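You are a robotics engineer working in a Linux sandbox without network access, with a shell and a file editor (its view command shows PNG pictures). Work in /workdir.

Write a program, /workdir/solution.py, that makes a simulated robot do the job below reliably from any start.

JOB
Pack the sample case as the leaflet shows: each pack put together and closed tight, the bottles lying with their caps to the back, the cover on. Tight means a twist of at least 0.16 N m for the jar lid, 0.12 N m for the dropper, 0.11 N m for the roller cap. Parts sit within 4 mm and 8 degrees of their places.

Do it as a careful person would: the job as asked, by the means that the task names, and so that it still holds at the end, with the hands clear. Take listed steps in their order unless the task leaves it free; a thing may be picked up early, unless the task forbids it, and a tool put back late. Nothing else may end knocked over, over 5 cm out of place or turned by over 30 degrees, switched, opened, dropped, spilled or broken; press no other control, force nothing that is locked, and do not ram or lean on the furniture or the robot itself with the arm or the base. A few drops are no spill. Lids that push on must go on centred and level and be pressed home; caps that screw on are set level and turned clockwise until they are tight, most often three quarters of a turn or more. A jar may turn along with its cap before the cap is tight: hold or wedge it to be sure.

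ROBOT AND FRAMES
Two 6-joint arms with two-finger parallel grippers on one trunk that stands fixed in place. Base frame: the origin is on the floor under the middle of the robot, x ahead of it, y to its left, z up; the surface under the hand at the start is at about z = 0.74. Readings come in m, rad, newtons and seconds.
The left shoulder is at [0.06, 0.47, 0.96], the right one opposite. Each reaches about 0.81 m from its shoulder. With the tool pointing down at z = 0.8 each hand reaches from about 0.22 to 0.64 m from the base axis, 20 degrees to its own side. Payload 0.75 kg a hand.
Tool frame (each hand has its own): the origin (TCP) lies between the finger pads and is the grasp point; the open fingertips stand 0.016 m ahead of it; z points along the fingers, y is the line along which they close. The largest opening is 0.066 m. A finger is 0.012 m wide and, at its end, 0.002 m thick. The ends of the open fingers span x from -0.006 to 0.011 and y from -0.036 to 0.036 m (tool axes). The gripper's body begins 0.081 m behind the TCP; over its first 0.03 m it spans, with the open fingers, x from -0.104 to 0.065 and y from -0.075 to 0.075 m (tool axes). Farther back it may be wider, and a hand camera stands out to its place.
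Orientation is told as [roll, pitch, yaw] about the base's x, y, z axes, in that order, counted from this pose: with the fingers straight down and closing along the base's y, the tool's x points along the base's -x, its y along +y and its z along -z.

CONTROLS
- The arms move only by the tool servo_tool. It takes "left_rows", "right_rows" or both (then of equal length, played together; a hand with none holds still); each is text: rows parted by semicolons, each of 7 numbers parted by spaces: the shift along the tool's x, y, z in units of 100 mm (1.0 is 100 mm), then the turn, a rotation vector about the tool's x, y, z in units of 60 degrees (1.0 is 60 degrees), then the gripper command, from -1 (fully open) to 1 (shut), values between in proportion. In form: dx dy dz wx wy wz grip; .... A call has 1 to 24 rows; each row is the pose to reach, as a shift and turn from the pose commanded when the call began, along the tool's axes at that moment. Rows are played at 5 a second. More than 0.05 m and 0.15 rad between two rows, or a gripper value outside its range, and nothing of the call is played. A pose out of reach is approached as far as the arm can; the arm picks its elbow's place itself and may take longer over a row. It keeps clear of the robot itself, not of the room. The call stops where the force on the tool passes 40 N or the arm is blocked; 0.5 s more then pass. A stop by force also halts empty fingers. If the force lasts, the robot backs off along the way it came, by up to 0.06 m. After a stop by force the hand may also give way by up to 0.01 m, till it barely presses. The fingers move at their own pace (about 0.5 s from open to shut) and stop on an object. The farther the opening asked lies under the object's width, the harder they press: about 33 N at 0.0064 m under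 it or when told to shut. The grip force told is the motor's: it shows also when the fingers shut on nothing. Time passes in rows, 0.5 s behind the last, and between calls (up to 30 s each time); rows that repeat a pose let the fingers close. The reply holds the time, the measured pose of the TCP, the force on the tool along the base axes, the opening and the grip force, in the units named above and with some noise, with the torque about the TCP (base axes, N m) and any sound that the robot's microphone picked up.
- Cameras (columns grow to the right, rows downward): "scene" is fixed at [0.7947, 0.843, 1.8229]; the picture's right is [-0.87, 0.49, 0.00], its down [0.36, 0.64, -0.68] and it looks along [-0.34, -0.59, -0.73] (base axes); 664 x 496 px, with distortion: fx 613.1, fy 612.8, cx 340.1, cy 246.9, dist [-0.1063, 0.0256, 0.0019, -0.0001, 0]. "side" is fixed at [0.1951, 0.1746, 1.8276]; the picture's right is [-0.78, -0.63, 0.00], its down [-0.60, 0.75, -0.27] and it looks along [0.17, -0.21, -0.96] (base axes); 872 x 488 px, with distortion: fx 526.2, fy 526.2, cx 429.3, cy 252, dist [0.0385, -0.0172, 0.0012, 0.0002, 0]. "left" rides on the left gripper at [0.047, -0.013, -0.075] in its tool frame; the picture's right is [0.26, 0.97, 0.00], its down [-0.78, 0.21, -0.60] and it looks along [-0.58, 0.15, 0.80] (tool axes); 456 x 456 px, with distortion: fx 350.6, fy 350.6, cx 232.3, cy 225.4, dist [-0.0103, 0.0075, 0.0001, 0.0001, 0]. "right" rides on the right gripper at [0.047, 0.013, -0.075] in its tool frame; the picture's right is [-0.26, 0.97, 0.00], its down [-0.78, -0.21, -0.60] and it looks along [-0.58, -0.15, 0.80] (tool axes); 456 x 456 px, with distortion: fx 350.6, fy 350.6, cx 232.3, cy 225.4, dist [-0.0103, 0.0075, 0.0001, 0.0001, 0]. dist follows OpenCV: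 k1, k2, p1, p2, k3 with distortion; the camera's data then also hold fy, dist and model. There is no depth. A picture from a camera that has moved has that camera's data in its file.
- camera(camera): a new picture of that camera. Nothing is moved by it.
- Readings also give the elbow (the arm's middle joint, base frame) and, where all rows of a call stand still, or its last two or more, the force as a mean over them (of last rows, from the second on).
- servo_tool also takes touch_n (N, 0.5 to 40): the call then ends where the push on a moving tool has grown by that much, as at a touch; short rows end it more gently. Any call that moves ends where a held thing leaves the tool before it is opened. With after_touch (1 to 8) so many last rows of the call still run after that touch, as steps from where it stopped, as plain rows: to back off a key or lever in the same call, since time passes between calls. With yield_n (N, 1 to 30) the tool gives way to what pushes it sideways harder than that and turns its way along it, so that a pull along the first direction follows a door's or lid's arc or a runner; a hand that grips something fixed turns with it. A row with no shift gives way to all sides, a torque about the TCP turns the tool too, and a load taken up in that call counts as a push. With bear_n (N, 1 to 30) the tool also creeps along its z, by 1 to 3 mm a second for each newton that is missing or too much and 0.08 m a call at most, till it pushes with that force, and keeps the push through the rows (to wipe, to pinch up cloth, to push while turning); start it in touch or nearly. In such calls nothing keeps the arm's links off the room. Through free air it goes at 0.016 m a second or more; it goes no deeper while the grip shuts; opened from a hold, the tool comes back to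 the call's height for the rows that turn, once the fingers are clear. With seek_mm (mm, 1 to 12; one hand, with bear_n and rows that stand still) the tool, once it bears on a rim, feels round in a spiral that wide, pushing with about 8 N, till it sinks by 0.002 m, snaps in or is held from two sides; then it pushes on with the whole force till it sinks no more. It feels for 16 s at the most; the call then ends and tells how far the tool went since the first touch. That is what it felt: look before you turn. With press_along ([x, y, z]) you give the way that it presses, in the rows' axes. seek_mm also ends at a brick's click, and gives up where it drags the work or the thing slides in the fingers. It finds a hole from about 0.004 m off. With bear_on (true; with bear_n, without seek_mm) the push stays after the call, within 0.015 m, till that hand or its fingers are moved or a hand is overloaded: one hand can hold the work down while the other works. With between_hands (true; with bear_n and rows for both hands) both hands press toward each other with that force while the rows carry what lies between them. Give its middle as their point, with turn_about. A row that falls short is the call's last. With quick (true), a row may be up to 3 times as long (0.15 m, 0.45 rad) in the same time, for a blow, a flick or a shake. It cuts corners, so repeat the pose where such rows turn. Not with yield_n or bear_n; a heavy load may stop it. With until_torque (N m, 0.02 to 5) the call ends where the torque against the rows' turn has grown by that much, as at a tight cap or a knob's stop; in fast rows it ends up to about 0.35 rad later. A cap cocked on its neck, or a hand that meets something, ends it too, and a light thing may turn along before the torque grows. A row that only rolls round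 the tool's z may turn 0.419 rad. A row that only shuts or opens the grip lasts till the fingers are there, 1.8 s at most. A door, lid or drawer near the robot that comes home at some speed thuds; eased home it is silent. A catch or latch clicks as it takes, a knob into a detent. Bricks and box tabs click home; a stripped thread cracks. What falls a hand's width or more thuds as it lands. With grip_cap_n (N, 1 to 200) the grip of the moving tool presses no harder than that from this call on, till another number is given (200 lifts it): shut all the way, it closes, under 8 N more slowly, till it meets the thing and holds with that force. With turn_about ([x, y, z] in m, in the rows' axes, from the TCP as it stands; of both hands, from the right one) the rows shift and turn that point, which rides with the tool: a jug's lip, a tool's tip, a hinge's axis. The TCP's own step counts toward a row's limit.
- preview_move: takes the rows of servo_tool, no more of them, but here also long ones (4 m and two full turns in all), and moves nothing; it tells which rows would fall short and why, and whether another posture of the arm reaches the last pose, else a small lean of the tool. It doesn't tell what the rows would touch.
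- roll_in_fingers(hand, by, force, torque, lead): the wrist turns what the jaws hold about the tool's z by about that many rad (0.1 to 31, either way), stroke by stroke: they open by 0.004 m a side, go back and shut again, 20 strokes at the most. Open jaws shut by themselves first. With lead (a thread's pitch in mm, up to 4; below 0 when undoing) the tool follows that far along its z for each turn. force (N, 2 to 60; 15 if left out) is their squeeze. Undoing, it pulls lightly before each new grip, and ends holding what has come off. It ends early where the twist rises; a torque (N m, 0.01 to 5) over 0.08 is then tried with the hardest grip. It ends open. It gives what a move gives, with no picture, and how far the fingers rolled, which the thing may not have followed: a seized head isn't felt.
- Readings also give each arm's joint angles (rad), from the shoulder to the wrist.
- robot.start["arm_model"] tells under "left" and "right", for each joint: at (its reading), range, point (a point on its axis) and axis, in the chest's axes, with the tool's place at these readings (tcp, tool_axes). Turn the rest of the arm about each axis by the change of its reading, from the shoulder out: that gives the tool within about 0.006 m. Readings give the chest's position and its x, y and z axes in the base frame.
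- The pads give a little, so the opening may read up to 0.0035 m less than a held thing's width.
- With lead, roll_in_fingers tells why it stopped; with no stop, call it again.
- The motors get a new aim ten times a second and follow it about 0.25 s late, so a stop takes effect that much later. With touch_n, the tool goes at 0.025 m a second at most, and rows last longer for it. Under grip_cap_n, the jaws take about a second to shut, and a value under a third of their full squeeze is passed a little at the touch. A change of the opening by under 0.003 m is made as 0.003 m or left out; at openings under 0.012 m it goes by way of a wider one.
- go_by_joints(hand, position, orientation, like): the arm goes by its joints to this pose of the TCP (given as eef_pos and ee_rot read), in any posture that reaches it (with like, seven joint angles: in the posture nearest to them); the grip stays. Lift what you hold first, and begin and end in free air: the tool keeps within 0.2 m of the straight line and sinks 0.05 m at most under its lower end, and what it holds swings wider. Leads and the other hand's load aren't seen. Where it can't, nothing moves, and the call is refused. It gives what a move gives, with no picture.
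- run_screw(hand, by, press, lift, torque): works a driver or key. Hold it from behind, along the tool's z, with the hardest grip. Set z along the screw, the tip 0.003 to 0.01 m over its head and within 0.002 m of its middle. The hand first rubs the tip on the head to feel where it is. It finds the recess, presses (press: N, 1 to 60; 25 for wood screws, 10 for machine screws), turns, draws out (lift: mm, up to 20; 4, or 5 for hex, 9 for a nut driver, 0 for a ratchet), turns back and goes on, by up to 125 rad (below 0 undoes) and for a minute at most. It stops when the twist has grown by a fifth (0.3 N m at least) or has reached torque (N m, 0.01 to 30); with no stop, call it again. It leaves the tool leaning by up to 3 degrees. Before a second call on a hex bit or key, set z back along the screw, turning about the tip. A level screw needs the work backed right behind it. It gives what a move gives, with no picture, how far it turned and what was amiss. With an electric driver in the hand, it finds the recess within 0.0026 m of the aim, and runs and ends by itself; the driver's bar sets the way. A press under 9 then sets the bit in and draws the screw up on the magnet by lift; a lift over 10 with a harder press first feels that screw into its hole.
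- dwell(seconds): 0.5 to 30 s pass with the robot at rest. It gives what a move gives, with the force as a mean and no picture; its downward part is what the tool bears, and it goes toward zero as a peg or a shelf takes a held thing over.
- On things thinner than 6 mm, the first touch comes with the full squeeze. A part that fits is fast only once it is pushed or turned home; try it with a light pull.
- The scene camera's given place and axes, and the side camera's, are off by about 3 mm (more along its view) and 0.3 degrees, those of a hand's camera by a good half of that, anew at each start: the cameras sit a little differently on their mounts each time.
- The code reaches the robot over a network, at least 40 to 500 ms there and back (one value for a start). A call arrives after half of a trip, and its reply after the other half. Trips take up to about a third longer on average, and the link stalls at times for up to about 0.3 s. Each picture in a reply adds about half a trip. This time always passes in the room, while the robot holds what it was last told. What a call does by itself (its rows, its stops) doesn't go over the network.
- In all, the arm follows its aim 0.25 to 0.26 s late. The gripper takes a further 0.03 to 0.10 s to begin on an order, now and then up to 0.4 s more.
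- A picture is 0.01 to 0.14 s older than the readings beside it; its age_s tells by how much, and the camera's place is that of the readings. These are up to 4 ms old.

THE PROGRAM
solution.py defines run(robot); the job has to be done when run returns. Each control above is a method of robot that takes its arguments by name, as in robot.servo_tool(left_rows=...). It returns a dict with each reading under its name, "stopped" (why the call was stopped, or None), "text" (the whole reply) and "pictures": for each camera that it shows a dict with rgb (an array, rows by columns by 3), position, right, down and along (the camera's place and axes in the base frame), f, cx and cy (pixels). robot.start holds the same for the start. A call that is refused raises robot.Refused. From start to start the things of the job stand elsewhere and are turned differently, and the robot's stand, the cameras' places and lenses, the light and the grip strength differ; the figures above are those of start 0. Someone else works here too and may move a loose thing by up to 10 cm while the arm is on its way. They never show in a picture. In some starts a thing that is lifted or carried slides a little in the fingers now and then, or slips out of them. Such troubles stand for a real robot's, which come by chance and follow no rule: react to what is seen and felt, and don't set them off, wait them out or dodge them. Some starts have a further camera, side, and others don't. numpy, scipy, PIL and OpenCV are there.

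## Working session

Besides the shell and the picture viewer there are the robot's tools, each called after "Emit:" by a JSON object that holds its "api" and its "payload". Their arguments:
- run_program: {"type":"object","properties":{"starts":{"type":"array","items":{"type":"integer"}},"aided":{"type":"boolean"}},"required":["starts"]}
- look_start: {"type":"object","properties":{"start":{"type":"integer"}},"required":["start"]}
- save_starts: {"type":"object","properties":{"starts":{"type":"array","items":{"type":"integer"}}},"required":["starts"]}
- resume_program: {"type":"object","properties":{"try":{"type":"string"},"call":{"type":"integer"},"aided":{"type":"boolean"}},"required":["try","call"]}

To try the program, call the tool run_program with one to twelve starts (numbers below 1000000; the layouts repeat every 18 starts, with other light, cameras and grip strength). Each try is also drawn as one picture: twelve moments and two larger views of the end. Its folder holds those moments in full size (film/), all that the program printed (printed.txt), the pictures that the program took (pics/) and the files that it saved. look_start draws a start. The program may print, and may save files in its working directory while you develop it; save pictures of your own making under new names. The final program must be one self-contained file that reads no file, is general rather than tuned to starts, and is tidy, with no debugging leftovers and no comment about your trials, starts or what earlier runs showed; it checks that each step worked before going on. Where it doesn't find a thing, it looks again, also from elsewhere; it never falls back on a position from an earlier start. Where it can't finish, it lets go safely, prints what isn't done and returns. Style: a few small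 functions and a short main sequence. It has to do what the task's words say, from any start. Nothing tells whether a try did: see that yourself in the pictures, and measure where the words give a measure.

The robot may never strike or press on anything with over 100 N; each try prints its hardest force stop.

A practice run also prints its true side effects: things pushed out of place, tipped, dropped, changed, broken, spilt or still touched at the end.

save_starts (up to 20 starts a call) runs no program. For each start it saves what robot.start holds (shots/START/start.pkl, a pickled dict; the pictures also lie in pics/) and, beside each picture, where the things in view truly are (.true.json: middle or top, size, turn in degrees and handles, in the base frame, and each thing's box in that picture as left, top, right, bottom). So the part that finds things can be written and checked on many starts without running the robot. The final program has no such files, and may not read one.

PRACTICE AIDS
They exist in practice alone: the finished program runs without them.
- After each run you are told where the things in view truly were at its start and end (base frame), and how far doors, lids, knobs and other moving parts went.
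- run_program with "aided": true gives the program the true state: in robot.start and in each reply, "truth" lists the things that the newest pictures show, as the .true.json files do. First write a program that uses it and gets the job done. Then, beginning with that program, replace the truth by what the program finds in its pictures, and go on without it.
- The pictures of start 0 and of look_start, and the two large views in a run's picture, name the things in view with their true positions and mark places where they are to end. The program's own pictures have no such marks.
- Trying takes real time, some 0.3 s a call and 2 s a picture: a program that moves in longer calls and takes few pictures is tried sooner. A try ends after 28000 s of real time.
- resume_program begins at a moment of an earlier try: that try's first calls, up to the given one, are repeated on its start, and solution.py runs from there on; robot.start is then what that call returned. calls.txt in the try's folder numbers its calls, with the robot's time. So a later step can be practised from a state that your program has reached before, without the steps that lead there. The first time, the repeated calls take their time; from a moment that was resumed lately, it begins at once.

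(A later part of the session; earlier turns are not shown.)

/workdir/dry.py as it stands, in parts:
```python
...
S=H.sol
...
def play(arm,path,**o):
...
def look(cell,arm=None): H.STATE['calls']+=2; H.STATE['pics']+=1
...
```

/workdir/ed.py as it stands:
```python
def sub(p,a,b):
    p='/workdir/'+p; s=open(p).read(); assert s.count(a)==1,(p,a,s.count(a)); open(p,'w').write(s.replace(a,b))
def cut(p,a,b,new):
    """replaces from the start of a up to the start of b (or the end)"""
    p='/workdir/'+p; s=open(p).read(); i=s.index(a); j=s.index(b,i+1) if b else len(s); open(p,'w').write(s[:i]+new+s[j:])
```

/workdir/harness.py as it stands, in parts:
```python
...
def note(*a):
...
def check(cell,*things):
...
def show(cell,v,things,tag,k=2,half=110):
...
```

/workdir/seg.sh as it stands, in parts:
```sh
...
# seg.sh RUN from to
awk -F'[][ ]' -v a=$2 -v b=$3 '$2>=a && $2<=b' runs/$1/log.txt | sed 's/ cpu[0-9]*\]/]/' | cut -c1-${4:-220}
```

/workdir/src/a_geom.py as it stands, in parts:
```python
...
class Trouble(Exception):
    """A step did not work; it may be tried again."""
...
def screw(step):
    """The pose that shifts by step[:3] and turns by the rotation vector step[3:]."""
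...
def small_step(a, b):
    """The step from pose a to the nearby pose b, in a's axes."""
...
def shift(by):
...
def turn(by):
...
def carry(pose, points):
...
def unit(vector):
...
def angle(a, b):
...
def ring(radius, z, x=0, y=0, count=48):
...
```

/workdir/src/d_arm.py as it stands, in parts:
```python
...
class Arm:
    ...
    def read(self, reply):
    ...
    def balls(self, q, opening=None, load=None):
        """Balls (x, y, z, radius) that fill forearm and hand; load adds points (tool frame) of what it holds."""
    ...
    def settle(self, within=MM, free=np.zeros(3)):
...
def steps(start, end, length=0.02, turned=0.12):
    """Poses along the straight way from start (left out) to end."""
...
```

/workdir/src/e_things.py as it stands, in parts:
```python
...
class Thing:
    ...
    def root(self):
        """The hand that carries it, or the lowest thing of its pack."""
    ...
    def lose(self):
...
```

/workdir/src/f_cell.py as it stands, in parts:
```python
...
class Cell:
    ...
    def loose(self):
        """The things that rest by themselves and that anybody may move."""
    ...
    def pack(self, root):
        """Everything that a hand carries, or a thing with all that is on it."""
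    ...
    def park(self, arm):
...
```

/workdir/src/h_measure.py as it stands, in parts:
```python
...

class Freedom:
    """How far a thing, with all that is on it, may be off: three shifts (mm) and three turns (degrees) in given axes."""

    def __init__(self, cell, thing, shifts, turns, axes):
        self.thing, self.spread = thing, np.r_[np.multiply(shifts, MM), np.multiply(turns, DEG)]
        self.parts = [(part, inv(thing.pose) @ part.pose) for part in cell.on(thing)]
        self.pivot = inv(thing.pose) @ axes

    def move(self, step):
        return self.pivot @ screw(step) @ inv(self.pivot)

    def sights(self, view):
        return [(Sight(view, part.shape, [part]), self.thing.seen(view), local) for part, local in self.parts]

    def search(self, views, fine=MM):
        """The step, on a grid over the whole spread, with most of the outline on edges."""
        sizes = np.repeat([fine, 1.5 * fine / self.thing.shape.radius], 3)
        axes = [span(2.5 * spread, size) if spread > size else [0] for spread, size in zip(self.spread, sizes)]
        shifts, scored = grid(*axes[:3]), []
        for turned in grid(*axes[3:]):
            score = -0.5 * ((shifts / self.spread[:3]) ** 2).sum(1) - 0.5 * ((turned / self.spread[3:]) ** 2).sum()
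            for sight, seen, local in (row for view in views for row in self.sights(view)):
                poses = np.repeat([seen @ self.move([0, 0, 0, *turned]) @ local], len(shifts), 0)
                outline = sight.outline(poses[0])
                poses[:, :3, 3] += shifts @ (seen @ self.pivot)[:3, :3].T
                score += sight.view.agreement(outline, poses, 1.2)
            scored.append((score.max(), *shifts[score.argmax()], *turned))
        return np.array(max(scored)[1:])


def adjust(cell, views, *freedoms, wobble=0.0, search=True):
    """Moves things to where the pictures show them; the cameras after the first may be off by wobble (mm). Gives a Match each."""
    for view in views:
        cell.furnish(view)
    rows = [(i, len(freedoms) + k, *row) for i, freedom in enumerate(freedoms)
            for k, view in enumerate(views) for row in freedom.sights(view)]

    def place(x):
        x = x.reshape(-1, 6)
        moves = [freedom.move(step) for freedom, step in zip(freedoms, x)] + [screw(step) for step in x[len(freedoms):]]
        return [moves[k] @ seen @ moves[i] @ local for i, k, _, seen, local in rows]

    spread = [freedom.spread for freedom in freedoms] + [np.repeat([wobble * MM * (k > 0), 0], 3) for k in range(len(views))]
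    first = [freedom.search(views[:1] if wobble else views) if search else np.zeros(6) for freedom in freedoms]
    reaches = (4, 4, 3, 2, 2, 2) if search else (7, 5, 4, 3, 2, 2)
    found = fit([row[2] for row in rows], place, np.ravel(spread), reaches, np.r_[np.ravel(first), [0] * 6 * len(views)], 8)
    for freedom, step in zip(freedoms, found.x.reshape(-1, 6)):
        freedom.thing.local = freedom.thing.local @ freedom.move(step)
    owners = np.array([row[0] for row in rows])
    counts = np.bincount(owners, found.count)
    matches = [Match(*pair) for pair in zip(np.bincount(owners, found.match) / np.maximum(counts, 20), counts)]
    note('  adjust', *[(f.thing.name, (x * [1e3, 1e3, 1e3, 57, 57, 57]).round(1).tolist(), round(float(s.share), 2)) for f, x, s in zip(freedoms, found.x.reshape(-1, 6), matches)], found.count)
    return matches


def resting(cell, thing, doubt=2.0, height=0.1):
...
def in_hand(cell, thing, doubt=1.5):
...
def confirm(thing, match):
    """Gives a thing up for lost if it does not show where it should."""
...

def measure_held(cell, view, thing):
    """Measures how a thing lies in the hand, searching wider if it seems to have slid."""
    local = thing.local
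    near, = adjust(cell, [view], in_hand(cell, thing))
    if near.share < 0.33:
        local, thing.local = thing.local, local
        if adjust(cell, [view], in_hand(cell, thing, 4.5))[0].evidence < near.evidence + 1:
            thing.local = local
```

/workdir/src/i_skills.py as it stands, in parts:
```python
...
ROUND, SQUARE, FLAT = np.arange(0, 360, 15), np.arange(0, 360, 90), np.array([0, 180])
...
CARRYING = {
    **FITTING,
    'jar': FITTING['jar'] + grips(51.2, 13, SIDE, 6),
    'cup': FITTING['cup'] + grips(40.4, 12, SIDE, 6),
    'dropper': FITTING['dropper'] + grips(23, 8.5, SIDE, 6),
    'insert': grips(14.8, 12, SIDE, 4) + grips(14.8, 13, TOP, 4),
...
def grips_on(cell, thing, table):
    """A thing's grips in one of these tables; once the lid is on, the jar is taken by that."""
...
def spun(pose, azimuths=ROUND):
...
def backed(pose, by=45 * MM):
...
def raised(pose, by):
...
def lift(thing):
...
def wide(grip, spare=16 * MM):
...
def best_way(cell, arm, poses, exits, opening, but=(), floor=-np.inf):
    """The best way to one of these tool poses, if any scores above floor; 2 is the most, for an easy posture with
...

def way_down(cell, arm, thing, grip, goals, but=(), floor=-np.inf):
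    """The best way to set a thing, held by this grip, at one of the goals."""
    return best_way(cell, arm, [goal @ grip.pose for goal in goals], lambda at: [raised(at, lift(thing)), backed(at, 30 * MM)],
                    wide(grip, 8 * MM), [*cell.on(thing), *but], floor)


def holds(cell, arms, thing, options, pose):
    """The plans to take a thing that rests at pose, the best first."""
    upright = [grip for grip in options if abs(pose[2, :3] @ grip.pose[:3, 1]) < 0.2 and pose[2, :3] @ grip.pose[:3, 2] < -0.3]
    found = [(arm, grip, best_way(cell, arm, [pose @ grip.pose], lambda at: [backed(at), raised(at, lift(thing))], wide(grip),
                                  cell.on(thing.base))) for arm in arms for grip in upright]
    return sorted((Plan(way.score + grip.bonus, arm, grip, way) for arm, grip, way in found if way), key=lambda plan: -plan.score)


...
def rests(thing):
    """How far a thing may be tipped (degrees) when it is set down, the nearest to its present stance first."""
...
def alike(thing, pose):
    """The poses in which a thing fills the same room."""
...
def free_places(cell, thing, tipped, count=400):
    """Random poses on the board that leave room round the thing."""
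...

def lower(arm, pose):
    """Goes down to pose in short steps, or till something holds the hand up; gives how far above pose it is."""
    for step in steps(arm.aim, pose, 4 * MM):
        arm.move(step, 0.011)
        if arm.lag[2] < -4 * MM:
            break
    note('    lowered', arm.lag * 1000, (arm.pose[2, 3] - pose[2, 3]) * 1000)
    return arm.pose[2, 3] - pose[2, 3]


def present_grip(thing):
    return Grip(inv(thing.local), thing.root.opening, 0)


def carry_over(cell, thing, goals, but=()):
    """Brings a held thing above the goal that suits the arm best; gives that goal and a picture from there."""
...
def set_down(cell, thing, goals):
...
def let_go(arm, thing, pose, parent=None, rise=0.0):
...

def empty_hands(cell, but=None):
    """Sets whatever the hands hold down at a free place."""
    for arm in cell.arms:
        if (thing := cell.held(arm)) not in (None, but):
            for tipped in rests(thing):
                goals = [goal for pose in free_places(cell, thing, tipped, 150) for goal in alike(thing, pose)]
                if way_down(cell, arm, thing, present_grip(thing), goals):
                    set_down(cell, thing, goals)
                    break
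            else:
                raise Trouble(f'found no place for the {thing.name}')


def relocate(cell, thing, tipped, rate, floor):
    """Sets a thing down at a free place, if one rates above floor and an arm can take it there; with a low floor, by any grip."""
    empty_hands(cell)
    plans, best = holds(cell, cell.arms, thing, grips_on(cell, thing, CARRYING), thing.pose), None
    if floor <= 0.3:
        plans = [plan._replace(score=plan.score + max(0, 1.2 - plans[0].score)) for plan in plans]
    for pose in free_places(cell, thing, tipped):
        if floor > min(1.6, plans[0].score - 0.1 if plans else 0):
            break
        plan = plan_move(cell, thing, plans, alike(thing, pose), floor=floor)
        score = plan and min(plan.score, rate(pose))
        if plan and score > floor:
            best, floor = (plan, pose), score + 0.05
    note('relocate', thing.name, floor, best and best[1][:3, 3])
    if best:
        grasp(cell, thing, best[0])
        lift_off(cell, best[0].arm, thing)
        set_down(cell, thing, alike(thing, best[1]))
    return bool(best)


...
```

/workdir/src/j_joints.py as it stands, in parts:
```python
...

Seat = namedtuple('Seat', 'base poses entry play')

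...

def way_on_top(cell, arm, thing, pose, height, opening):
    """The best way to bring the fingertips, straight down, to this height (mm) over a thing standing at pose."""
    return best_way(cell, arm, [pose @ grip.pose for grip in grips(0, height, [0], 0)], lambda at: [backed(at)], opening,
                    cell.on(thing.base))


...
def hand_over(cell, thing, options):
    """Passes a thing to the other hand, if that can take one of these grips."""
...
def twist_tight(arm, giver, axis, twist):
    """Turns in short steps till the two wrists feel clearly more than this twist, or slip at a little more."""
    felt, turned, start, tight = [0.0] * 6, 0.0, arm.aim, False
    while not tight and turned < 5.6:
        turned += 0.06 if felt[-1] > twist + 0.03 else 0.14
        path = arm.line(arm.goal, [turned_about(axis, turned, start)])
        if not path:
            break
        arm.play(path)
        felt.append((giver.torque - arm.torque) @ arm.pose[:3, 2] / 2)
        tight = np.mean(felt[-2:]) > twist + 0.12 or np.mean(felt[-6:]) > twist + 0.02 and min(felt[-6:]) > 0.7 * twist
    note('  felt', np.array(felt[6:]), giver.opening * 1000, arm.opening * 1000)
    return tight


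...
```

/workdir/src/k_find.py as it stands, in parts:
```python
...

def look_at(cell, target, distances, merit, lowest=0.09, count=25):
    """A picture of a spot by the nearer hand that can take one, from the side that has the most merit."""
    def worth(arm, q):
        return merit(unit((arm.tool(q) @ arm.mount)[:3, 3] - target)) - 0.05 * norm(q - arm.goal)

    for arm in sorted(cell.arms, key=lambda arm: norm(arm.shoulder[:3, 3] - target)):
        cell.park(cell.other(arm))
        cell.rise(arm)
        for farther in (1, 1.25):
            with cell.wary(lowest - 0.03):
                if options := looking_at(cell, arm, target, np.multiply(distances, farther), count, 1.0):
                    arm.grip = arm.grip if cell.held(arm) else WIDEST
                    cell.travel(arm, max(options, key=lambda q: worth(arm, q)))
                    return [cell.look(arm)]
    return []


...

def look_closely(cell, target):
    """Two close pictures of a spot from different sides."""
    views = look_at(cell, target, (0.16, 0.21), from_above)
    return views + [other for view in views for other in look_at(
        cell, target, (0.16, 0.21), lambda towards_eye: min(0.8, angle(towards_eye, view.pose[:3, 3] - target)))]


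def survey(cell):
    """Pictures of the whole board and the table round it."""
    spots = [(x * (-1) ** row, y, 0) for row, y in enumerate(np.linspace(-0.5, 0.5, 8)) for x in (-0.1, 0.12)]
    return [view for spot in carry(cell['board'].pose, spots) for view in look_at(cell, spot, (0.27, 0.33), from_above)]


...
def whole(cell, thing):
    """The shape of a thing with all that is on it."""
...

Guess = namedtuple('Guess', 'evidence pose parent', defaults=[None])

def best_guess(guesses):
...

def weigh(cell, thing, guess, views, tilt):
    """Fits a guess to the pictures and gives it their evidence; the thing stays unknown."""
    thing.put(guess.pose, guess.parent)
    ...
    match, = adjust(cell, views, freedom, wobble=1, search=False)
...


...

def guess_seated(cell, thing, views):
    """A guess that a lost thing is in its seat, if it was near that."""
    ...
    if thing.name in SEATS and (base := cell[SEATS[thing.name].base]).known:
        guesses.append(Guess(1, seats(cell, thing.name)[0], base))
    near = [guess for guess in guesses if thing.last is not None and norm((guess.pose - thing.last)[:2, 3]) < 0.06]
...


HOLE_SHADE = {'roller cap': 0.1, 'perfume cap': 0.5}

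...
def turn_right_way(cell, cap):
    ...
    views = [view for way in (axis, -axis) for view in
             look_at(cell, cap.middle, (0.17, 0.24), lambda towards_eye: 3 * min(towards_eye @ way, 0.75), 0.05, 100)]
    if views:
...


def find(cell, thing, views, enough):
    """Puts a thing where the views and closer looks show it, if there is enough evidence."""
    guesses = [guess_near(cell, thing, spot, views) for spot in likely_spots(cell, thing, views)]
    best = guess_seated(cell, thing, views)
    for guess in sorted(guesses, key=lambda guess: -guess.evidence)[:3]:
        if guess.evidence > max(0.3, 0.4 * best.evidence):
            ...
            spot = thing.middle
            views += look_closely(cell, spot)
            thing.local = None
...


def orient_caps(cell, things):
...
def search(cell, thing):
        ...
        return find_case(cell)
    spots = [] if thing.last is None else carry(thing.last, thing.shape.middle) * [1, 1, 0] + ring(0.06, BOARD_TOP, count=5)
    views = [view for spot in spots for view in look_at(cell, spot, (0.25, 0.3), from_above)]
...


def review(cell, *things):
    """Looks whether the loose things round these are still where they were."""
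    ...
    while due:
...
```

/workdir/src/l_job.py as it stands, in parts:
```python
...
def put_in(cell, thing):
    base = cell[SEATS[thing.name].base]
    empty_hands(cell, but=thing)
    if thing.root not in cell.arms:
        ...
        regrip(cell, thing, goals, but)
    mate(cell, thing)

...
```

View /workdir/view/a.png

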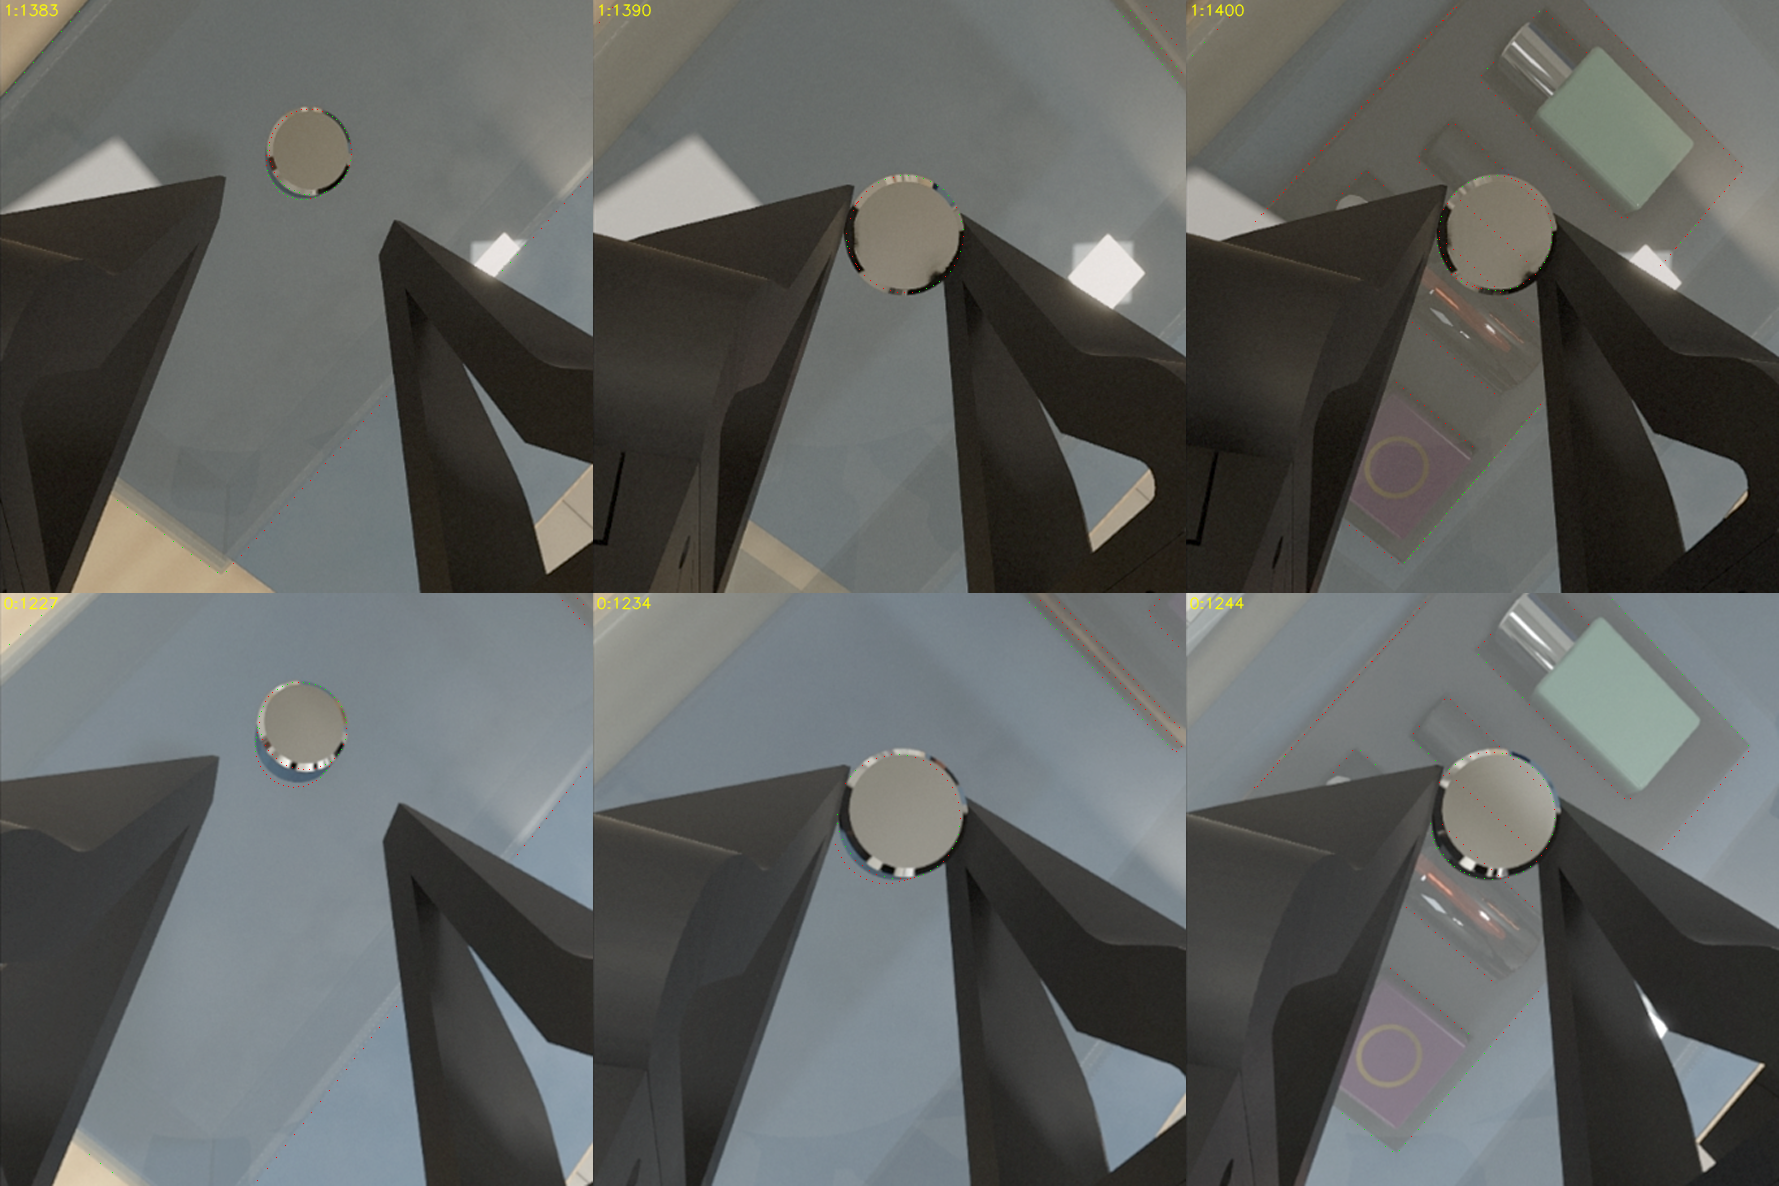

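```bash
cd /workdir; for s in 0 1 2; do for c in $(ls runs/041_start$s | grep seated | cut -c3-6); do grep "^\[$((10#$c)) .*adjust" runs/041_start$s/log.txt | sed 's/.*adjust (//; s/, -\?0\.[0-9], -\?0\.[0-9], -\?0\.[0-9]\]/]/'; done; done | sort | paste - - - | column -t -s$'\t' | cut -c1-230
```

```text
bash: column: command not found
```

```bash
cd /workdir; for s in 0 1 2; do for c in $(ls runs/041_start$s | grep seated | cut -c3-6); do grep "^\[$((10#$c)) .*adjust" runs/041_start$s/log.txt | sed 's/.*adjust (//; s/, -\?0\.[0-9], -\?0\.[0-9], -\?0\.[0-9]\]/]/'; done; done | sort | paste - - - | cut -c1-230
```

```text
'compact', [0.4, 0.5, 1.1], 0.53) [188]	'compact', [0.5, 0.7, 0.9], 0.59) [188]	'cover', [-0.1, -0.5, -0.4], 0.29) [109]
'cover', [0.2, 0.6, -0.6], 0.29) [100]	'cup', [-0.6, -0.2, 0.7], 0.72) [144]	'cup', [0.9, -1.2, 0.4], 0.73) [144]
'cup', [1.2, 0.5, 0.3], 0.69) [144]	'dropper bottle', [-0.2, -0.9, 0.3], 0.43) [75, 64]	'dropper bottle', [-2.4, 0.9, -0.5], 0.46) [68, 27]
'dropper', [0.2, -0.7, 1.3], 0.58) [111]	'dropper', [1.5, -1.3, 0.6], 0.39) [132]	'insert', [-0.8, 0.1, 0.4], 0.67) [79]
'insert', [-1.0, 0.1, 0.7], 0.77) [77]	'jar', [-0.9, -0.6, 0.8], 0.55) [21, 0, 0, 148]	'jar', [-1.0, 0.7, 1.2], 0.5) [226]
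'jar', [-1.1, -0.2, 1.4], 0.52) [225]	'jar', [-1.6, 1.0, -3.2], 0.49) [78, 0, 0, 150]	'jar', [-1.7, 1.1, 1.0], 0.6) [39, 0, 0, 148]
'jar', [0.2, -0.4, 0.8], 0.71) [0, 0, 0, 147]	'jar', [0.3, -0.6, 1.5], 0.5) [226]	'lid', [-0.2, -0.7, 0.7], 0.82) [96]
'lid', [0.1, 0.1, 0.6], 0.74) [96]	'lid', [1.2, 0.0, 1.5], 0.69) [96]	'liner', [0.8, 1.1, 1.0], 0.76) [96]
'liner', [0.9, -0.1, 2.0], 0.77) [96]	'liner', [1.1, -0.2, 1.1], 0.81) [96]	'perfume bottle', [-0.4, -1.8, 0.0], 0.74) [100, 19]
'perfume bottle', [0.6, 0.5, 0.6], 0.73) [100, 26]	'perfume cap', [0.1, -0.4, 0.1], 0.62) [72]	'perfume cap', [0.4, 0.1, 0.3], 0.46) [86]
'roller bottle', [-0.9, -2.9, 0.1], 0.17) [64, 0, 39]	'roller bottle', [-1.0, -2.0, 1.0], 0.32) [57, 0, 52]	'roller cap', [-0.5, -0.6, 0.9], 0.84) [93]
'roller cap', [-0.8, 0.3, 0.2], 0.81) [94]		
```

```bash
cd /workdir; cp -r src src_ctx8; python3 - <<'EOF'
from ed import *
# in-hand measurement
cut('src/h_measure.py','def measure_held',None,'''def measure_held(cell, view, thing):
    """Measures how a thing lies in the hand, also if it has slid. Of the cover, the hand's camera sees too little."""
    start, tries = thing.local, []
    for doubt in () if thing.name == 'cover' else (1, 1.5, 4.5):
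        thing.local = start
        adjust(cell, [view], in_hand(cell, thing, doubt), search=doubt > 1)
        match, = adjust(cell, [view], in_hand(cell, thing), search=False)
        tries.append(Guess(match.evidence - 0.1 * doubt, thing.local))
    thing.local = best_guess(tries).pose if tries else start
    note('  held', thing.name, np.array([t.evidence for t in tries]), tries and match.share, (small_step(shift(PADS), thing.local @ inv(start) @ shift(PADS)) * [1e3, 1e3, 1e3, 57, 57, 57]).round(1))
''')
s=open('src/k_find.py').read(); i=s.index("Guess = namedtuple"); j=s.index("def weigh(")
g=s[i:j]; open('src/k_find.py','w').write(s[:i]+s[j:])
sub('src/h_measure.py','class Freedom:',g+'class Freedom:')
sub('src/h_measure.py',"    note('  adjust',","    H.STATE.get('quiet') or note('  adjust',")
sub('src/h_measure.py',"    start, tries = thing.local, []\n","    start, tries = thing.local, []\n    H.STATE['quiet'] = 1\n")
sub('src/h_measure.py',"    note('  held',","    H.STATE['quiet'] = 0\n    note('  held',")

# lowering, putting aside
cut('src/i_skills.py','def lower(','def present_grip','''def lower(arm, pose):
    """Goes down to pose in short steps, or till something holds the hand up; gives how far above pose it is."""
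    lags = []
    for step in steps(arm.aim, pose, 4 * MM):
        lags.append(arm.lag[2] * 1000)
        if arm.lag[2] < -4.5 * MM:
            break
        arm.move(step, 0.011)
    note('    lowered', np.array(lags).round(1), arm.lag * 1000, 'tips', ((arm.balls(arm.q) @ [0, 0, 1, -1]).min() - BOARD_TOP) * 1000, 'over', (arm.pose[2, 3] - pose[2, 3]) * 1000)
    return arm.pose[2, 3] - pose[2, 3]


''')
s=open('src/i_skills.py').read(); i=s.index('def empty_hands'); j=s.index('def relocate')
open('src/i_skills.py','w').write(s[:i]+'''def put_aside(cell, thing):
    """Sets a held thing down at a free place, if need be from a little above it; tells if there was a way."""
    for drop, tipped in itertools.product((0, 3 * MM, 6 * MM), rests(thing)):
        goals = [raised(goal, drop) for pose in free_places(cell, thing, tipped, 150) for goal in alike(thing, pose)]
        if way_down(cell, thing.root, thing, present_grip(thing), goals):
            set_down(cell, thing, goals)
            thing.put(raised(thing.pose, -drop))
            return True
    return False


'''+s[j:])

cut('src/j_joints.py',"Seat = namedtuple","def way_on_top",'''Seat = namedtuple('Seat', 'base poses entry play lead', defaults=[()])


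def on_axis(base, foot, entry, play):
    """A round seat: the height of the thing's foot in it, how much higher the thing is clear of it,
    and under what height it counts as being in (mm)."""
    return Seat(base, spun(shift(Z * foot * MM)), entry * MM, play * MM)


def laid(y, foot, axis, turns, entry, play, dip):
    """The pocket of a pack. With a dip (degrees), the cap goes in first and is slid up to the pocket's end."""
    middle = np.array([0, y, axis]) * MM
    lead = [shift(middle + np.array([x, 0, 8.5]) * MM) @ turn(Y * dip * DEG) @ shift(-middle) for x in (-3.5, 3) if dip]
    return Seat('case', spun(shift(middle + X * foot * MM) @ turn(Y * np.pi / 2), turns), entry * MM, play * MM, lead)


SEATS = {
    'jar': Seat('case', spun(shift(np.array([34, 84, 12]) * MM)), 14 * MM, 9 * MM),
    'cup': on_axis('jar', 5, 27, 15),
    'liner': on_axis('jar', 27, 6, 10),
    'lid': on_axis('jar', 27.5, 8, 6),
    'dropper': on_axis('dropper bottle', 65, 63, 9),
    'insert': on_axis('roller bottle', 56, 7, 5),
    'roller cap': on_axis('roller bottle', 56.5, 19, 5),
    'perfume cap': on_axis('perfume bottle', 62, 20, 6),
    'dropper bottle': laid(18, -51, 29, ROUND, 14, 11.5, 0),
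    'roller bottle': laid(-29, -37.7, 27, ROUND, 10, 8.5, 9),
    'perfume bottle': laid(-83, -43, 26, FLAT, 13, 8.5, 9),
    'compact': Seat('case', spun(shift(np.array([-38, 84, 17]) * MM), SQUARE), 9 * MM, 7 * MM),
    'cover': Seat('case', spun(shift(Z * 6 * MM) @ turn(Z * np.pi / 2), FLAT), 48 * MM, 10 * MM),
}
HANGER = on_axis('hanger', 64.5, 52, 9)


def seats(cell, seat):
    return [cell[seat.base].pose @ pose for pose in seat.poses]


def watch(cell, thing, base):
    """Measures a held thing and what lies under it with the other hand's camera, from two sides."""
    other = cell.other(thing.root)
    views = look_twice(cell, (thing.middle + base.middle) / 2, (0.33, 0.4), lambda towards_eye: -towards_eye[2], [other])
    for search in (True, False) if views else ():
        freedom = Freedom(cell, thing, [1.5] * 3, [0.55, 3, 0.55], thing.root.pose @ shift(PADS))
        confirm(base, adjust(cell, views, freedom, resting(cell, base, 2, 1), wobble=1, search=search)[1])
    [H.show(cell, view, [thing, base], f'mate_cover{k}', 2, 228) for k, view in enumerate(views)]
    H.check(cell, thing, base)
    cell.park(other)


def line_up(cell, thing, seat):
    """Brings a held thing just over its seat, measuring both from two heights; gives its pose in the seat's base."""
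    arm, base = thing.root, cell[seat.base]
    goal, view = carry_over(cell, thing, seats(cell, seat), cell.on(base.root))
    local = inv(base.pose) @ goal
    if thing.name == 'cover':
        watch(cell, thing, base)
        return local
    confirm(base.root, *adjust(cell, [view], resting(cell, base.root)))
    arm.move(raised(base.pose @ local @ inv(thing.local), seat.entry + 5 * MM))
    arm.settle()
    views = [view, cell.look(arm)]
    held = thing.local
    measure_held(cell, views[1], thing)
    if norm(small_step(held, thing.local) / np.repeat([1.5 * MM, 3 * DEG], 3)) > 1:
        del views[0]
    adjust(cell, views, in_hand(cell, thing, 0.7), resting(cell, base.root, 1, 1.2 if len(views) > 1 else 0.1))
    H.show(cell, views[-1], [thing, base], 'mate_' + thing.name, 1, 228)
    H.check(cell, thing, base)
    return local


def mate(cell, thing, seat):
    """Lowers a held thing into a seat and lets go. Where it lands on the rim, it tries a little to the side."""
    arm, base = thing.root, cell[seat.base]
    height = base.root.pose[2, 3]
    local = line_up(cell, thing, seat)
    path = [base.pose @ step @ local @ inv(thing.local) for step in (*seat.lead, shift(-Z * MM))]
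    base.root.local[2, 3] = height
    ahead = unit((path[-1] @ arm.mount)[:3, 2] * [1, 1, 0])
    for along, across in ((0, 0), (1, 0), (-1, 0), (0, 1), (0, -1), (2, 0), (-2, 0), (1, 1), (-1, -1), (1, -1), (-1, 1)):
        aside = [shift((along * ahead + across * np.cross(Z, ahead)) * 1.5 * MM) @ pose for pose in path]
        arm.move(raised(aside[0], min(seat.entry + MM, arm.pose[2, 3] - path[-1][2, 3]) + 3 * MM), 0.03)
        arm.settle(free=Z)
        if [lower(arm, pose) for pose in aside][-1] < seat.play:
            let_go(arm, thing, base.pose @ local, base, 1.5 * MM * ('bottle' in thing.name))
            return check_seat(cell, arm, thing)
    raise Trouble(f'the {thing.name} did not go into its seat')


def check_seat(cell, arm, thing):
    """Gives a thing up for lost, to be looked at closely, unless it plainly shows in its seat."""
    view, local, middle = cell.look(arm), thing.local, thing.middle
    match, = adjust(cell, [view], Freedom(cell, thing, [1.5] * 3, [0.3] * 3, shift(middle)))
    off, thing.local = norm(thing.middle - middle), local
    H.show(cell, view, [thing], 'seated_' + thing.name, 1, 228)
    H.check(cell, thing)
    if match.share < 0.25 or off > 4.5 * MM:
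        thing.lose()
        raise Trouble(f'the {thing.name} does not seem to be in its seat')


def empty_hands(cell, but=None):
    """Sets down whatever the hands hold."""
    for arm in cell.arms:
        if (thing := cell.held(arm)) in (None, but) or put_aside(cell, thing):
            continue
        if thing.name == 'dropper' and cell['hanger'].known:
            mate(cell, thing, HANGER)
        elif not (hand_over(cell, thing, grips_on(cell, thing, CARRYING)) and put_aside(cell, thing)):
            raise Trouble(f'found no place for the {thing.name}')


''')
sub('src/j_joints.py',"        if not path:\n            break\n        arm.play(path)","        if not path or path[0][5] > 2.8:\n            break\n        arm.play(path)")
sub('src/l_job.py',"    base = cell[SEATS[thing.name].base]\n","    seat = SEATS[thing.name]\n    base = cell[seat.base]\n")
sub('src/l_job.py',"seats(cell, thing.name)","seats(cell, seat)")
sub('src/l_job.py',"    mate(cell, thing)","    mate(cell, thing, seat)")

sub('src/k_find.py',"def look_at(cell, target, distances, merit, lowest=0.09, count=25):","def look_at(cell, target, distances, merit, arms=None, lowest=0.09, count=25):")
sub('src/k_find.py',"sorted(cell.arms, key=lambda arm: norm(arm.shoulder","sorted(arms or cell.arms, key=lambda arm: norm(arm.shoulder")
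sub('src/k_find.py',"0.75), 0.05, 100)]","0.75), lowest=0.05, count=100)]")
cut('src/k_find.py',"def look_closely","def survey",'''def look_twice(cell, target, distances=(0.16, 0.21), merit=from_above, arms=None):
    """Two pictures of a spot from different sides."""
    views = look_at(cell, target, distances, merit, arms)
    return views + [other for view in views for other in look_at(
        cell, target, distances, lambda towards_eye: min(0.8, angle(towards_eye, view.pose[:3, 3] - target)), arms)]


''')
cut('src/k_find.py',"def guess_seated","HOLE_SHADE = ",'''def guess_seated(cell, thing, seat):
    """A guess that a lost thing is in a seat or sits askew on its rim, if it was near that."""
    base = cell[seat.base]
    if not base.known or thing.last is None or norm((seats(cell, seat)[0] - thing.last)[:2, 3]) > 0.06:
        return Guess(0, None)
    pose, shape = seats(cell, seat)[0], whole(cell, thing)
    middle = carry(pose, shape.middle)
    views, slant = look_twice(cell, middle, np.array([0.14, 0.19]) + shape.radius), 5 * MM / shape.radius
    perches = [(0, 0 * Z), (10, 0 * Z)] + [(5, axis * slant) for axis in (X, -X, Y, -Y)]
    best = best_guess(weigh(cell, thing, Guess(0.9 if up else 1, screw([*middle + Z * up * MM, *by]) @ shift(-middle) @ pose), views, 3)
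                      for up, by in perches if views)
    note('seated?', thing.name, best.evidence, views and (carry(best.pose, shape.corners) - carry(pose, shape.corners))[:, 2].max() * 1000)
    if not views or base.name == 'case' and (carry(best.pose, shape.corners) - carry(pose, shape.corners))[:, 2].max() > 5 * MM:
        return best
    return Guess(best.evidence, pose, base)


''')
sub('src/k_find.py',"look_closely(cell, spot)","look_twice(cell, spot)")
sub('src/k_find.py',"def find(cell, thing, views, enough):","def find(cell, thing, views, enough, best=Guess(0, None)):")
sub('src/k_find.py',"    best = guess_seated(cell, thing, views)\n","")
cut('src/k_find.py',"    spots = [] if thing.last is None","def review",'''    own = [SEATS[thing.name]] * (thing.name != 'hanger') + [HANGER] * (thing.name == 'dropper') if thing.name in SEATS else []
    seated = best_guess(guess_seated(cell, thing, seat) for seat in own)
    if seated.evidence > 3.5:
        return thing.put(seated.pose, seated.parent)
    spots = [] if thing.last is None else carry(thing.last, thing.shape.middle) * [1, 1, 0] + ring(0.06, BOARD_TOP, count=5)
    views = [view for spot in spots for view in look_at(cell, spot, (0.25, 0.3), from_above)]
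    for enough in (3.5, 3, 2.2):
        if views and find(cell, thing, views, enough, seated):
            return orient_caps(cell, [thing])
        views += survey(cell) if enough > 2.2 else []
    raise Trouble(f'cannot find the {thing.name}')


''')
sub('src/k_find.py',"    own = [SEATS[thing.name]] * (thing.name != 'hanger') + [HANGER] * (thing.name == 'dropper') if thing.name in SEATS else []","    own = [] if thing.name == 'hanger' else [SEATS[thing.name]] + [HANGER] * (thing.name == 'dropper')")
EOF
grep -n "seats(\|mate(\|look_closely" src/*.py dry.py bench.py | cut -c1-150; sed -n 1,200p dry.py
```

```text
src/j_joints.py:39:def seats(cell, seat):
src/j_joints.py:58:    goal, view = carry_over(cell, thing, seats(cell, seat), cell.on(base.root))
src/j_joints.py:77:def mate(cell, thing, seat):
src/j_joints.py:113:            mate(cell, thing, HANGER)
src/k_find.py:231:    if not base.known or thing.last is None or norm((seats(cell, seat)[0] - thing.last)[:2, 3]) > 0.06:
src/k_find.py:233:    pose, shape = seats(cell, seat)[0], whole(cell, thing)
src/l_job.py:61:    goals, but = seats(cell, seat), cell.on(base.root)
src/l_job.py:66:    mate(cell, thing, seat)
"""dev: runs the planning of the whole job with a perfect make-believe robot"""
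from off import *
S=H.sol
class Rob:
    Refused=KeyError
    def __init__(s,n): s.start=start(n)
def call(cell,control,**k): H.STATE['calls']+=1; cell.heard+='snap'; return {'stopped':None}
def play(arm,path,**o):
    arm.goal=arm.q=path[-1]; H.STATE['calls']+=1+len(path)//24; H.STATE['t']+=len(path)/5+1; arm.cell.heard+='snap'
    if arm.grip>arm.opening-.002 or not arm.holding: arm.opening=arm.grip; arm.holding=False
S.Arm.play=play; S.Cell.call=call
def look(cell,arm=None): H.STATE['calls']+=2; H.STATE['pics']+=1
S.Cell.look=look; S.adjust=lambda cell,views,*f,**k:[Match(.7,100)]*len(f); H.show=lambda *a,**k:None
S.review=lambda *a:None
def close_on(arm,thing,grip):
    S.creep_to(arm,thing.pose@grip.pose,arm.aim[:3,2]); arm.grip=0; arm.opening=grip.width; arm.holding=True; return True
S.close_on=close_on
def twist_tight(arm,giver,axis,twist): arm.follow(S.turning(arm.aim,axis,3)); return True
S.twist_tight=twist_tight
def layout(n,flip=0):
    cell=Cell(Rob(n)); T={H.NAMES.get(k,k):v for k,v in truth(n).items()}
    for name in cell.things:
        if name=='leaflet': continue
        if name not in T: print('  not in truth',name); continue
        t=dict(T[name])
        if name=='perfume bottle' and t['tilt']<45: t['yaw']+=90
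        if name in('perfume bottle','dropper bottle','perfume cap') and t['tilt']>45: t['yaw']-=90
        if n==12 and name=='perfume bottle': t['yaw']=0
        elif flip and t['tilt']>45: t['yaw']+=180
        cell[name].put(H.true_pose(t,name))
    cell['dropper'].put(cell['hanger'].pose@HANGING,cell['hanger'])
    f=[f for f in glob.glob('/workdir/runs/03[89]_start*/leaflet.npy') if int(f.split('start')[1].split('/')[0])%18==n]
    cell['leaflet'].put(np.load(f[0]))
    for a in cell.arms: a.q=a.goal=a.home
    return cell
if __name__=='__main__':
    import sys,io
    verbose='-v' in sys.argv
    for n in [int(a) for a in sys.argv[1:] if a.isdigit()]:
        for flip in (0,1) if '-f' in sys.argv else (0,):
            log=io.StringIO(); H.STATE.update(log=None if verbose else log,calls=0,t=0,pics=0); cell=layout(n,flip); t0=time.time(); res='OK'
            try: S.work(cell)
            except Trouble as e: res=f'FAIL {steps_left(cell)[0][1]}: {e}'
            L=log.getvalue().splitlines()
            print(n,flip,res,'calls',H.STATE['calls'],'cpu',round(time.time()-t0),'reloc',[' '.join(l.split('relocate ')[1].split('[')[0].split()) for l in L if 'relocate' in l],'low',[' '.join(l.split('grasp ')[1].split('[')[0].split()) for l in L if 'grasp' in l and float(l.rsplit('[',1)[0].split()[-1])<1.0],'meet',sum('meeting' in l for l in L),list(dict.fromkeys(l.split('TROUBLE')[1] for l in L if 'TROUBLE' in l)),flush=True)
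```

```bash
cd /workdir; python3 - <<'EOF'
from ed import *
sub('src/k_find.py',"[:2, 3]) > 0.06:","[:2, 3]) > 0.13:")
sub('src/k_find.py',"""    perches = [(0, 0 * Z)""","""    if views and base.root.name != 'case' and base.root in cell.loose():
        confirm(base.root, *adjust(cell, views, resting(cell, base.root), wobble=1))
    perches = [(0, 0 * Z)""")
sub('dry.py',"S.review=lambda *a:None","S.review=S.watch=lambda *a:None")
EOF
(python3 dry.py 0 1 2 3 4 5 6 7 8 > /tmp/a.txt 2>&1 & python3 dry.py 9 10 11 12 13 14 15 16 17 > /tmp/b.txt 2>&1; wait); cut -c1-250 /tmp/a.txt /tmp/b.txt
```

```text
0 0 OK calls 604 cpu 24 reloc ['perfume bottle 0.3 None', 'perfume bottle 1.465', 'compact 1.719'] low [] meet 5 []
1 0 OK calls 692 cpu 25 reloc ['insert 1.25', 'perfume bottle 0.938', 'perfume bottle 0.3 None', 'perfume bottle 1.643'] low ['perfume bottle right 0.888'] meet 5 [' the right arm cannot reach there']
2 0 OK calls 714 cpu 29 reloc ['dropper bottle 1.577', 'insert 1.379', 'roller cap 0.3 None', 'roller cap 0.3 None', 'roller bottle 1.655', 'roller cap 1.517', 'perfume bottle 0.3 None', 'perfume bottle 1.539', 'compact 1.628'] low [] meet 5 [' found
3 0 OK calls 600 cpu 17 reloc ['perfume bottle 0.3 None', 'perfume bottle 1.548', 'compact 1.894'] low ['insert right 0.77'] meet 5 []
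4 0 OK calls 697 cpu 17 reloc ['insert 1.766', 'roller cap 1.834', 'perfume bottle 0.3 None', 'perfume bottle 1.612', 'compact 1.792'] low [] meet 5 [' the right arm cannot reach there']
5 0 OK calls 664 cpu 17 reloc ['roller bottle 1.25', 'roller cap 1.846', 'perfume bottle 0.3 None', 'perfume bottle 1.537', 'compact 1.654'] low [] meet 5 []
6 0 OK calls 591 cpu 15 reloc ['roller bottle 1.395 None', 'roller bottle 1.395 None', 'perfume bottle 0.3 None', 'perfume bottle 1.542'] low ['insert right 0.873'] meet 5 []
7 0 OK calls 610 cpu 17 reloc ['dropper bottle 1.514', 'perfume bottle 0.3 None', 'perfume bottle 1.521'] low ['insert right 0.888'] meet 5 []
8 0 OK calls 617 cpu 17 reloc ['roller cap 1.777', 'perfume bottle 0.3 None', 'perfume bottle 1.317'] low [] meet 5 []
9 0 OK calls 619 cpu 26 reloc ['roller cap 1.836', 'perfume bottle 0.3 None', 'perfume bottle 1.514'] low [] meet 5 []
10 0 OK calls 624 cpu 21 reloc ['dropper bottle 1.535', 'perfume bottle 0.3 None', 'perfume bottle 1.698'] low [] meet 5 []
11 0 OK calls 639 cpu 23 reloc ['insert 1.811', 'perfume bottle 0.3 None', 'perfume bottle 1.528', 'compact 1.651'] low [] meet 5 []
12 0 OK calls 725 cpu 17 reloc ['roller cap 1.73', 'perfume bottle 0.3 None', 'perfume bottle 1.234', 'perfume bottle 1.184', 'perfume bottle 0.3 None', 'perfume bottle 1.523', 'compact 1.622'] low [] meet 5 [' the right arm cannot reach there']
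13 0 OK calls 586 cpu 17 reloc ['perfume bottle 0.3 None', 'perfume bottle 1.541'] low [] meet 5 []
14 0 OK calls 590 cpu 13 reloc ['perfume bottle 0.3 None', 'perfume bottle 1.415'] low [] meet 5 []
15 0 OK calls 596 cpu 17 reloc ['perfume bottle 0.3 None', 'perfume bottle 1.32'] low [] meet 5 []
16 0 OK calls 604 cpu 18 reloc ['perfume bottle 0.3 None', 'perfume bottle 1.535'] low [] meet 5 []
17 0 OK calls 636 cpu 25 reloc ['liner 1.137', 'roller cap 1.828', 'perfume bottle 0.3 None', 'perfume bottle 1.68'] low [] meet 5 []
```

```bash
cd /workdir; python3 dry.py 4 -v | grep -B7 -A6 TROUBLE | cut -c1-200 | head -30; python3 dry.py 2 -v | grep -B5 -A8 TROUBLE | cut -c1-200 | head -30
```

```text
[407 573s cpu11]   held roller bottle [5.9, 5.85, 5.55] 0.7 [0.0, -0.0, -0.0, 0.0, -0.0, -0.0]
[417 593s cpu12] meeting 18 1.754 [-1.2, 0.47, 0.46, 2.23, 1.32, -0.51] [1.04, 0.46, -0.46, -0.22, 0.96, 1.43]
[425 614s cpu12]   held roller bottle [5.9, 5.85, 5.55] 0.7 [0.0, -0.0, 0.0, 0.0, -0.0, -0.0]
[435 625s cpu12]   held roller bottle [5.9, 5.85, 5.55] 0.7 [0.0, 0.0, -0.0, 0.0, -0.0, 0.0]
[440 636s cpu12]   held roller bottle [5.9, 5.85, 5.55] 0.7 [0.0, 0.0, -0.0, 0.0, -0.0, 0.0]
[443 637s cpu12]   held roller bottle [5.9, 5.85, 5.55] 0.7 [0.0, 0.0, -0.0, 0.0, -0.0, 0.0]
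[448 644s cpu12]     lowered [0.0, 0.0, 0.0, 0.0] [0.0, 0.0, 0.0] tips 26.134 over -0.0
[448 644s cpu12] TROUBLE the right arm cannot reach there
[454 648s cpu12]   held roller bottle [5.9, 5.85, 5.55] 0.7 [0.0, 0.0, -0.0, 0.0, -0.0, 0.0]
[457 649s cpu12]   held roller bottle [5.9, 5.85, 5.55] 0.7 [0.0, 0.0, -0.0, 0.0, -0.0, 0.0]
[462 656s cpu12]     lowered [0.0, 0.0, 0.0, 0.0] [0.0, 0.0, 0.0] tips 26.134 over -0.0
[462 656s cpu12] TROUBLE the right arm cannot reach there
[470 665s cpu12]   held roller bottle [5.9, 5.85, 5.55] 0.7 [0.0, 0.0, -0.0, 0.0, -0.0, 0.0]
[473 669s cpu12]     lowered [0.0, 0.0] [0.0, 0.0, 0.0] tips 3.508 over -0.0
[476 673s cpu12] grasp roller bottle right 1.516 [0.44, 0.62, -0.02, -0.4, 0.82, -1.89]
[487 688s cpu12]   held roller bottle [5.9, 5.85, 5.55] 0.7 [-0.0, -0.0, 0.0, -0.0, -0.0, -0.0]
[492 695s cpu12]   held roller bottle [5.9, 5.85, 5.55] 0.7 [-0.0, -0.0, 0.0, -0.0, -0.0, -0.0]
[495 696s cpu12]   held roller bottle [5.9, 5.85, 5.55] 0.7 [-0.0, -0.0, 0.0, -0.0, -0.0, -0.0]
[369 537s cpu10] grasp roller bottle right 1.605 [0.03, 0.5, 0.46, 1.61, 0.64, 0.85]
[382 558s cpu11]   held roller bottle [5.9, 5.85, 5.55] 0.7 [0.0, 0.0, 0.0, -0.0, 0.0, 0.0]
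[389 574s cpu11]   held roller bottle [5.9, 5.85, 5.55] 0.7 [0.0, 0.0, 0.0, -0.0, 0.0, 0.0]
[392 578s cpu11]     lowered [0.0, 0.0] [0.0, 0.0, 0.0] tips 21.856 over 0.0
[395 582s cpu11] grasp roller cap right 1.467 [0.28, 0.93, -0.64, 0.25, 1.39, 1.13]
[395 582s cpu14] TROUBLE found no free way
[399 585s cpu14] stand_ready roller bottle 1.917
[399 585s cpu14] relocate roller cap 1.517 [0.37, -0.1, 0.76]
[399 585s cpu14] grasp roller cap right 1.467 [0.28, 0.93, -0.64, 0.25, 1.39, 1.13]
[410 602s cpu14]   held roller cap [5.9, 5.85, 5.55] 0.7 [-0.0, -0.0, -0.0, -0.0, -0.0, -0.0]
[415 608s cpu14]   held roller cap [5.9, 5.85, 5.55] 0.7 [-0.0, -0.0, -0.0, -0.0, -0.0, -0.0]
[418 613s cpu14]     lowered [0.0, 0.0] [0.0, 0.0, 0.0] tips 1.521 over -0.0
[421 617s cpu14] grasp roller cap right 1.783 [1.16, 0.55, 0.19, -0.71, 0.85, 1.84]
[431 627s cpu14]   held roller cap [5.9, 5.85, 5.55] 0.7 [-0.0, 0.0, 0.0, -0.0, -0.0, -0.0]
```

```bash
cd /workdir; python3 - <<'EOF'
from ed import *
cut('src/i_skills.py',"def way_down(","def holds(",'''def way_down(cell, arm, thing, grip, goals, but=(), floor=-np.inf):
    """The best way to set a thing, held by this grip, at one of the goals; `but` are the things that it goes into."""
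    def exits(at):
        return [raised(at, lift(thing)), backed(at, 30 * MM)] + [raised(step @ at, 12 * MM) for step in lead]

    case = cell['case']
    lead = [case.pose @ step @ inv(case.pose) for step in SEATS[thing.name].lead if case in but]
    return best_way(cell, arm, [goal @ grip.pose for goal in goals], exits, wide(grip, 8 * MM), [*cell.on(thing), *but], floor)


''')
EOF
(python3 dry.py 0 1 2 3 4 5 6 7 8 > /tmp/a.txt 2>&1 & python3 dry.py 9 10 11 12 13 14 15 16 17 > /tmp/b.txt 2>&1; wait); cat /tmp/a.txt /tmp/b.txt | sed "s/'perfume bottle 0.3 None', //g; s/perfume bottle/pb/g; s/roller /r/g" | cut -c1-250
```

```text
0 0 OK calls 604 cpu 17 reloc ['pb 1.465', 'compact 1.719'] low [] meet 5 []
1 0 OK calls 635 cpu 18 reloc ['insert 1.25', 'pb 0.847', 'pb 1.639'] low ['pb right 0.797'] meet 5 []
2 0 OK calls 714 cpu 23 reloc ['dropper bottle 1.577', 'insert 1.379', 'rcap 0.3 None', 'rcap 0.3 None', 'rbottle 1.655', 'rcap 1.517', 'pb 1.539', 'compact 1.628'] low [] meet 5 [' found no free way']
3 0 OK calls 600 cpu 16 reloc ['pb 1.548', 'compact 1.894'] low ['insert right 0.77'] meet 5 []
4 0 OK calls 648 cpu 17 reloc ['insert 1.766', 'rcap 1.834', 'pb 1.68', 'compact 1.728'] low [] meet 5 []
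5 0 OK calls 664 cpu 16 reloc ['rbottle 1.25', 'rcap 1.846', 'pb 1.537', 'compact 1.654'] low [] meet 5 []
6 0 OK calls 591 cpu 16 reloc ['rbottle 1.395 None', 'rbottle 1.395 None', 'pb 1.542'] low ['insert right 0.873'] meet 5 []
7 0 OK calls 610 cpu 18 reloc ['dropper bottle 1.514', 'pb 1.521'] low ['insert right 0.888'] meet 5 []
8 0 OK calls 617 cpu 19 reloc ['rcap 1.777', 'pb 1.317'] low [] meet 5 []
9 0 OK calls 619 cpu 19 reloc ['rcap 1.836', 'pb 1.514'] low [] meet 5 []
10 0 OK calls 624 cpu 16 reloc ['dropper bottle 1.535', 'pb 1.698'] low [] meet 5 []
11 0 OK calls 639 cpu 17 reloc ['insert 1.811', 'pb 1.528', 'compact 1.651'] low [] meet 5 []
12 0 OK calls 700 cpu 20 reloc ['rcap 1.73', 'pb 1.206', 'pb 1.71', 'pb 1.377', 'pb 1.68', 'compact 1.79'] low [] meet 5 [' found no free way']
13 0 OK calls 586 cpu 17 reloc ['pb 1.541'] low [] meet 5 []
14 0 OK calls 590 cpu 13 reloc ['pb 1.415'] low [] meet 5 []
15 0 OK calls 596 cpu 17 reloc ['pb 1.32'] low [] meet 5 []
16 0 OK calls 604 cpu 20 reloc ['pb 1.535'] low [] meet 5 []
17 0 OK calls 636 cpu 28 reloc ['liner 1.137', 'rcap 1.828', 'pb 1.68'] low [] meet 5 []
```

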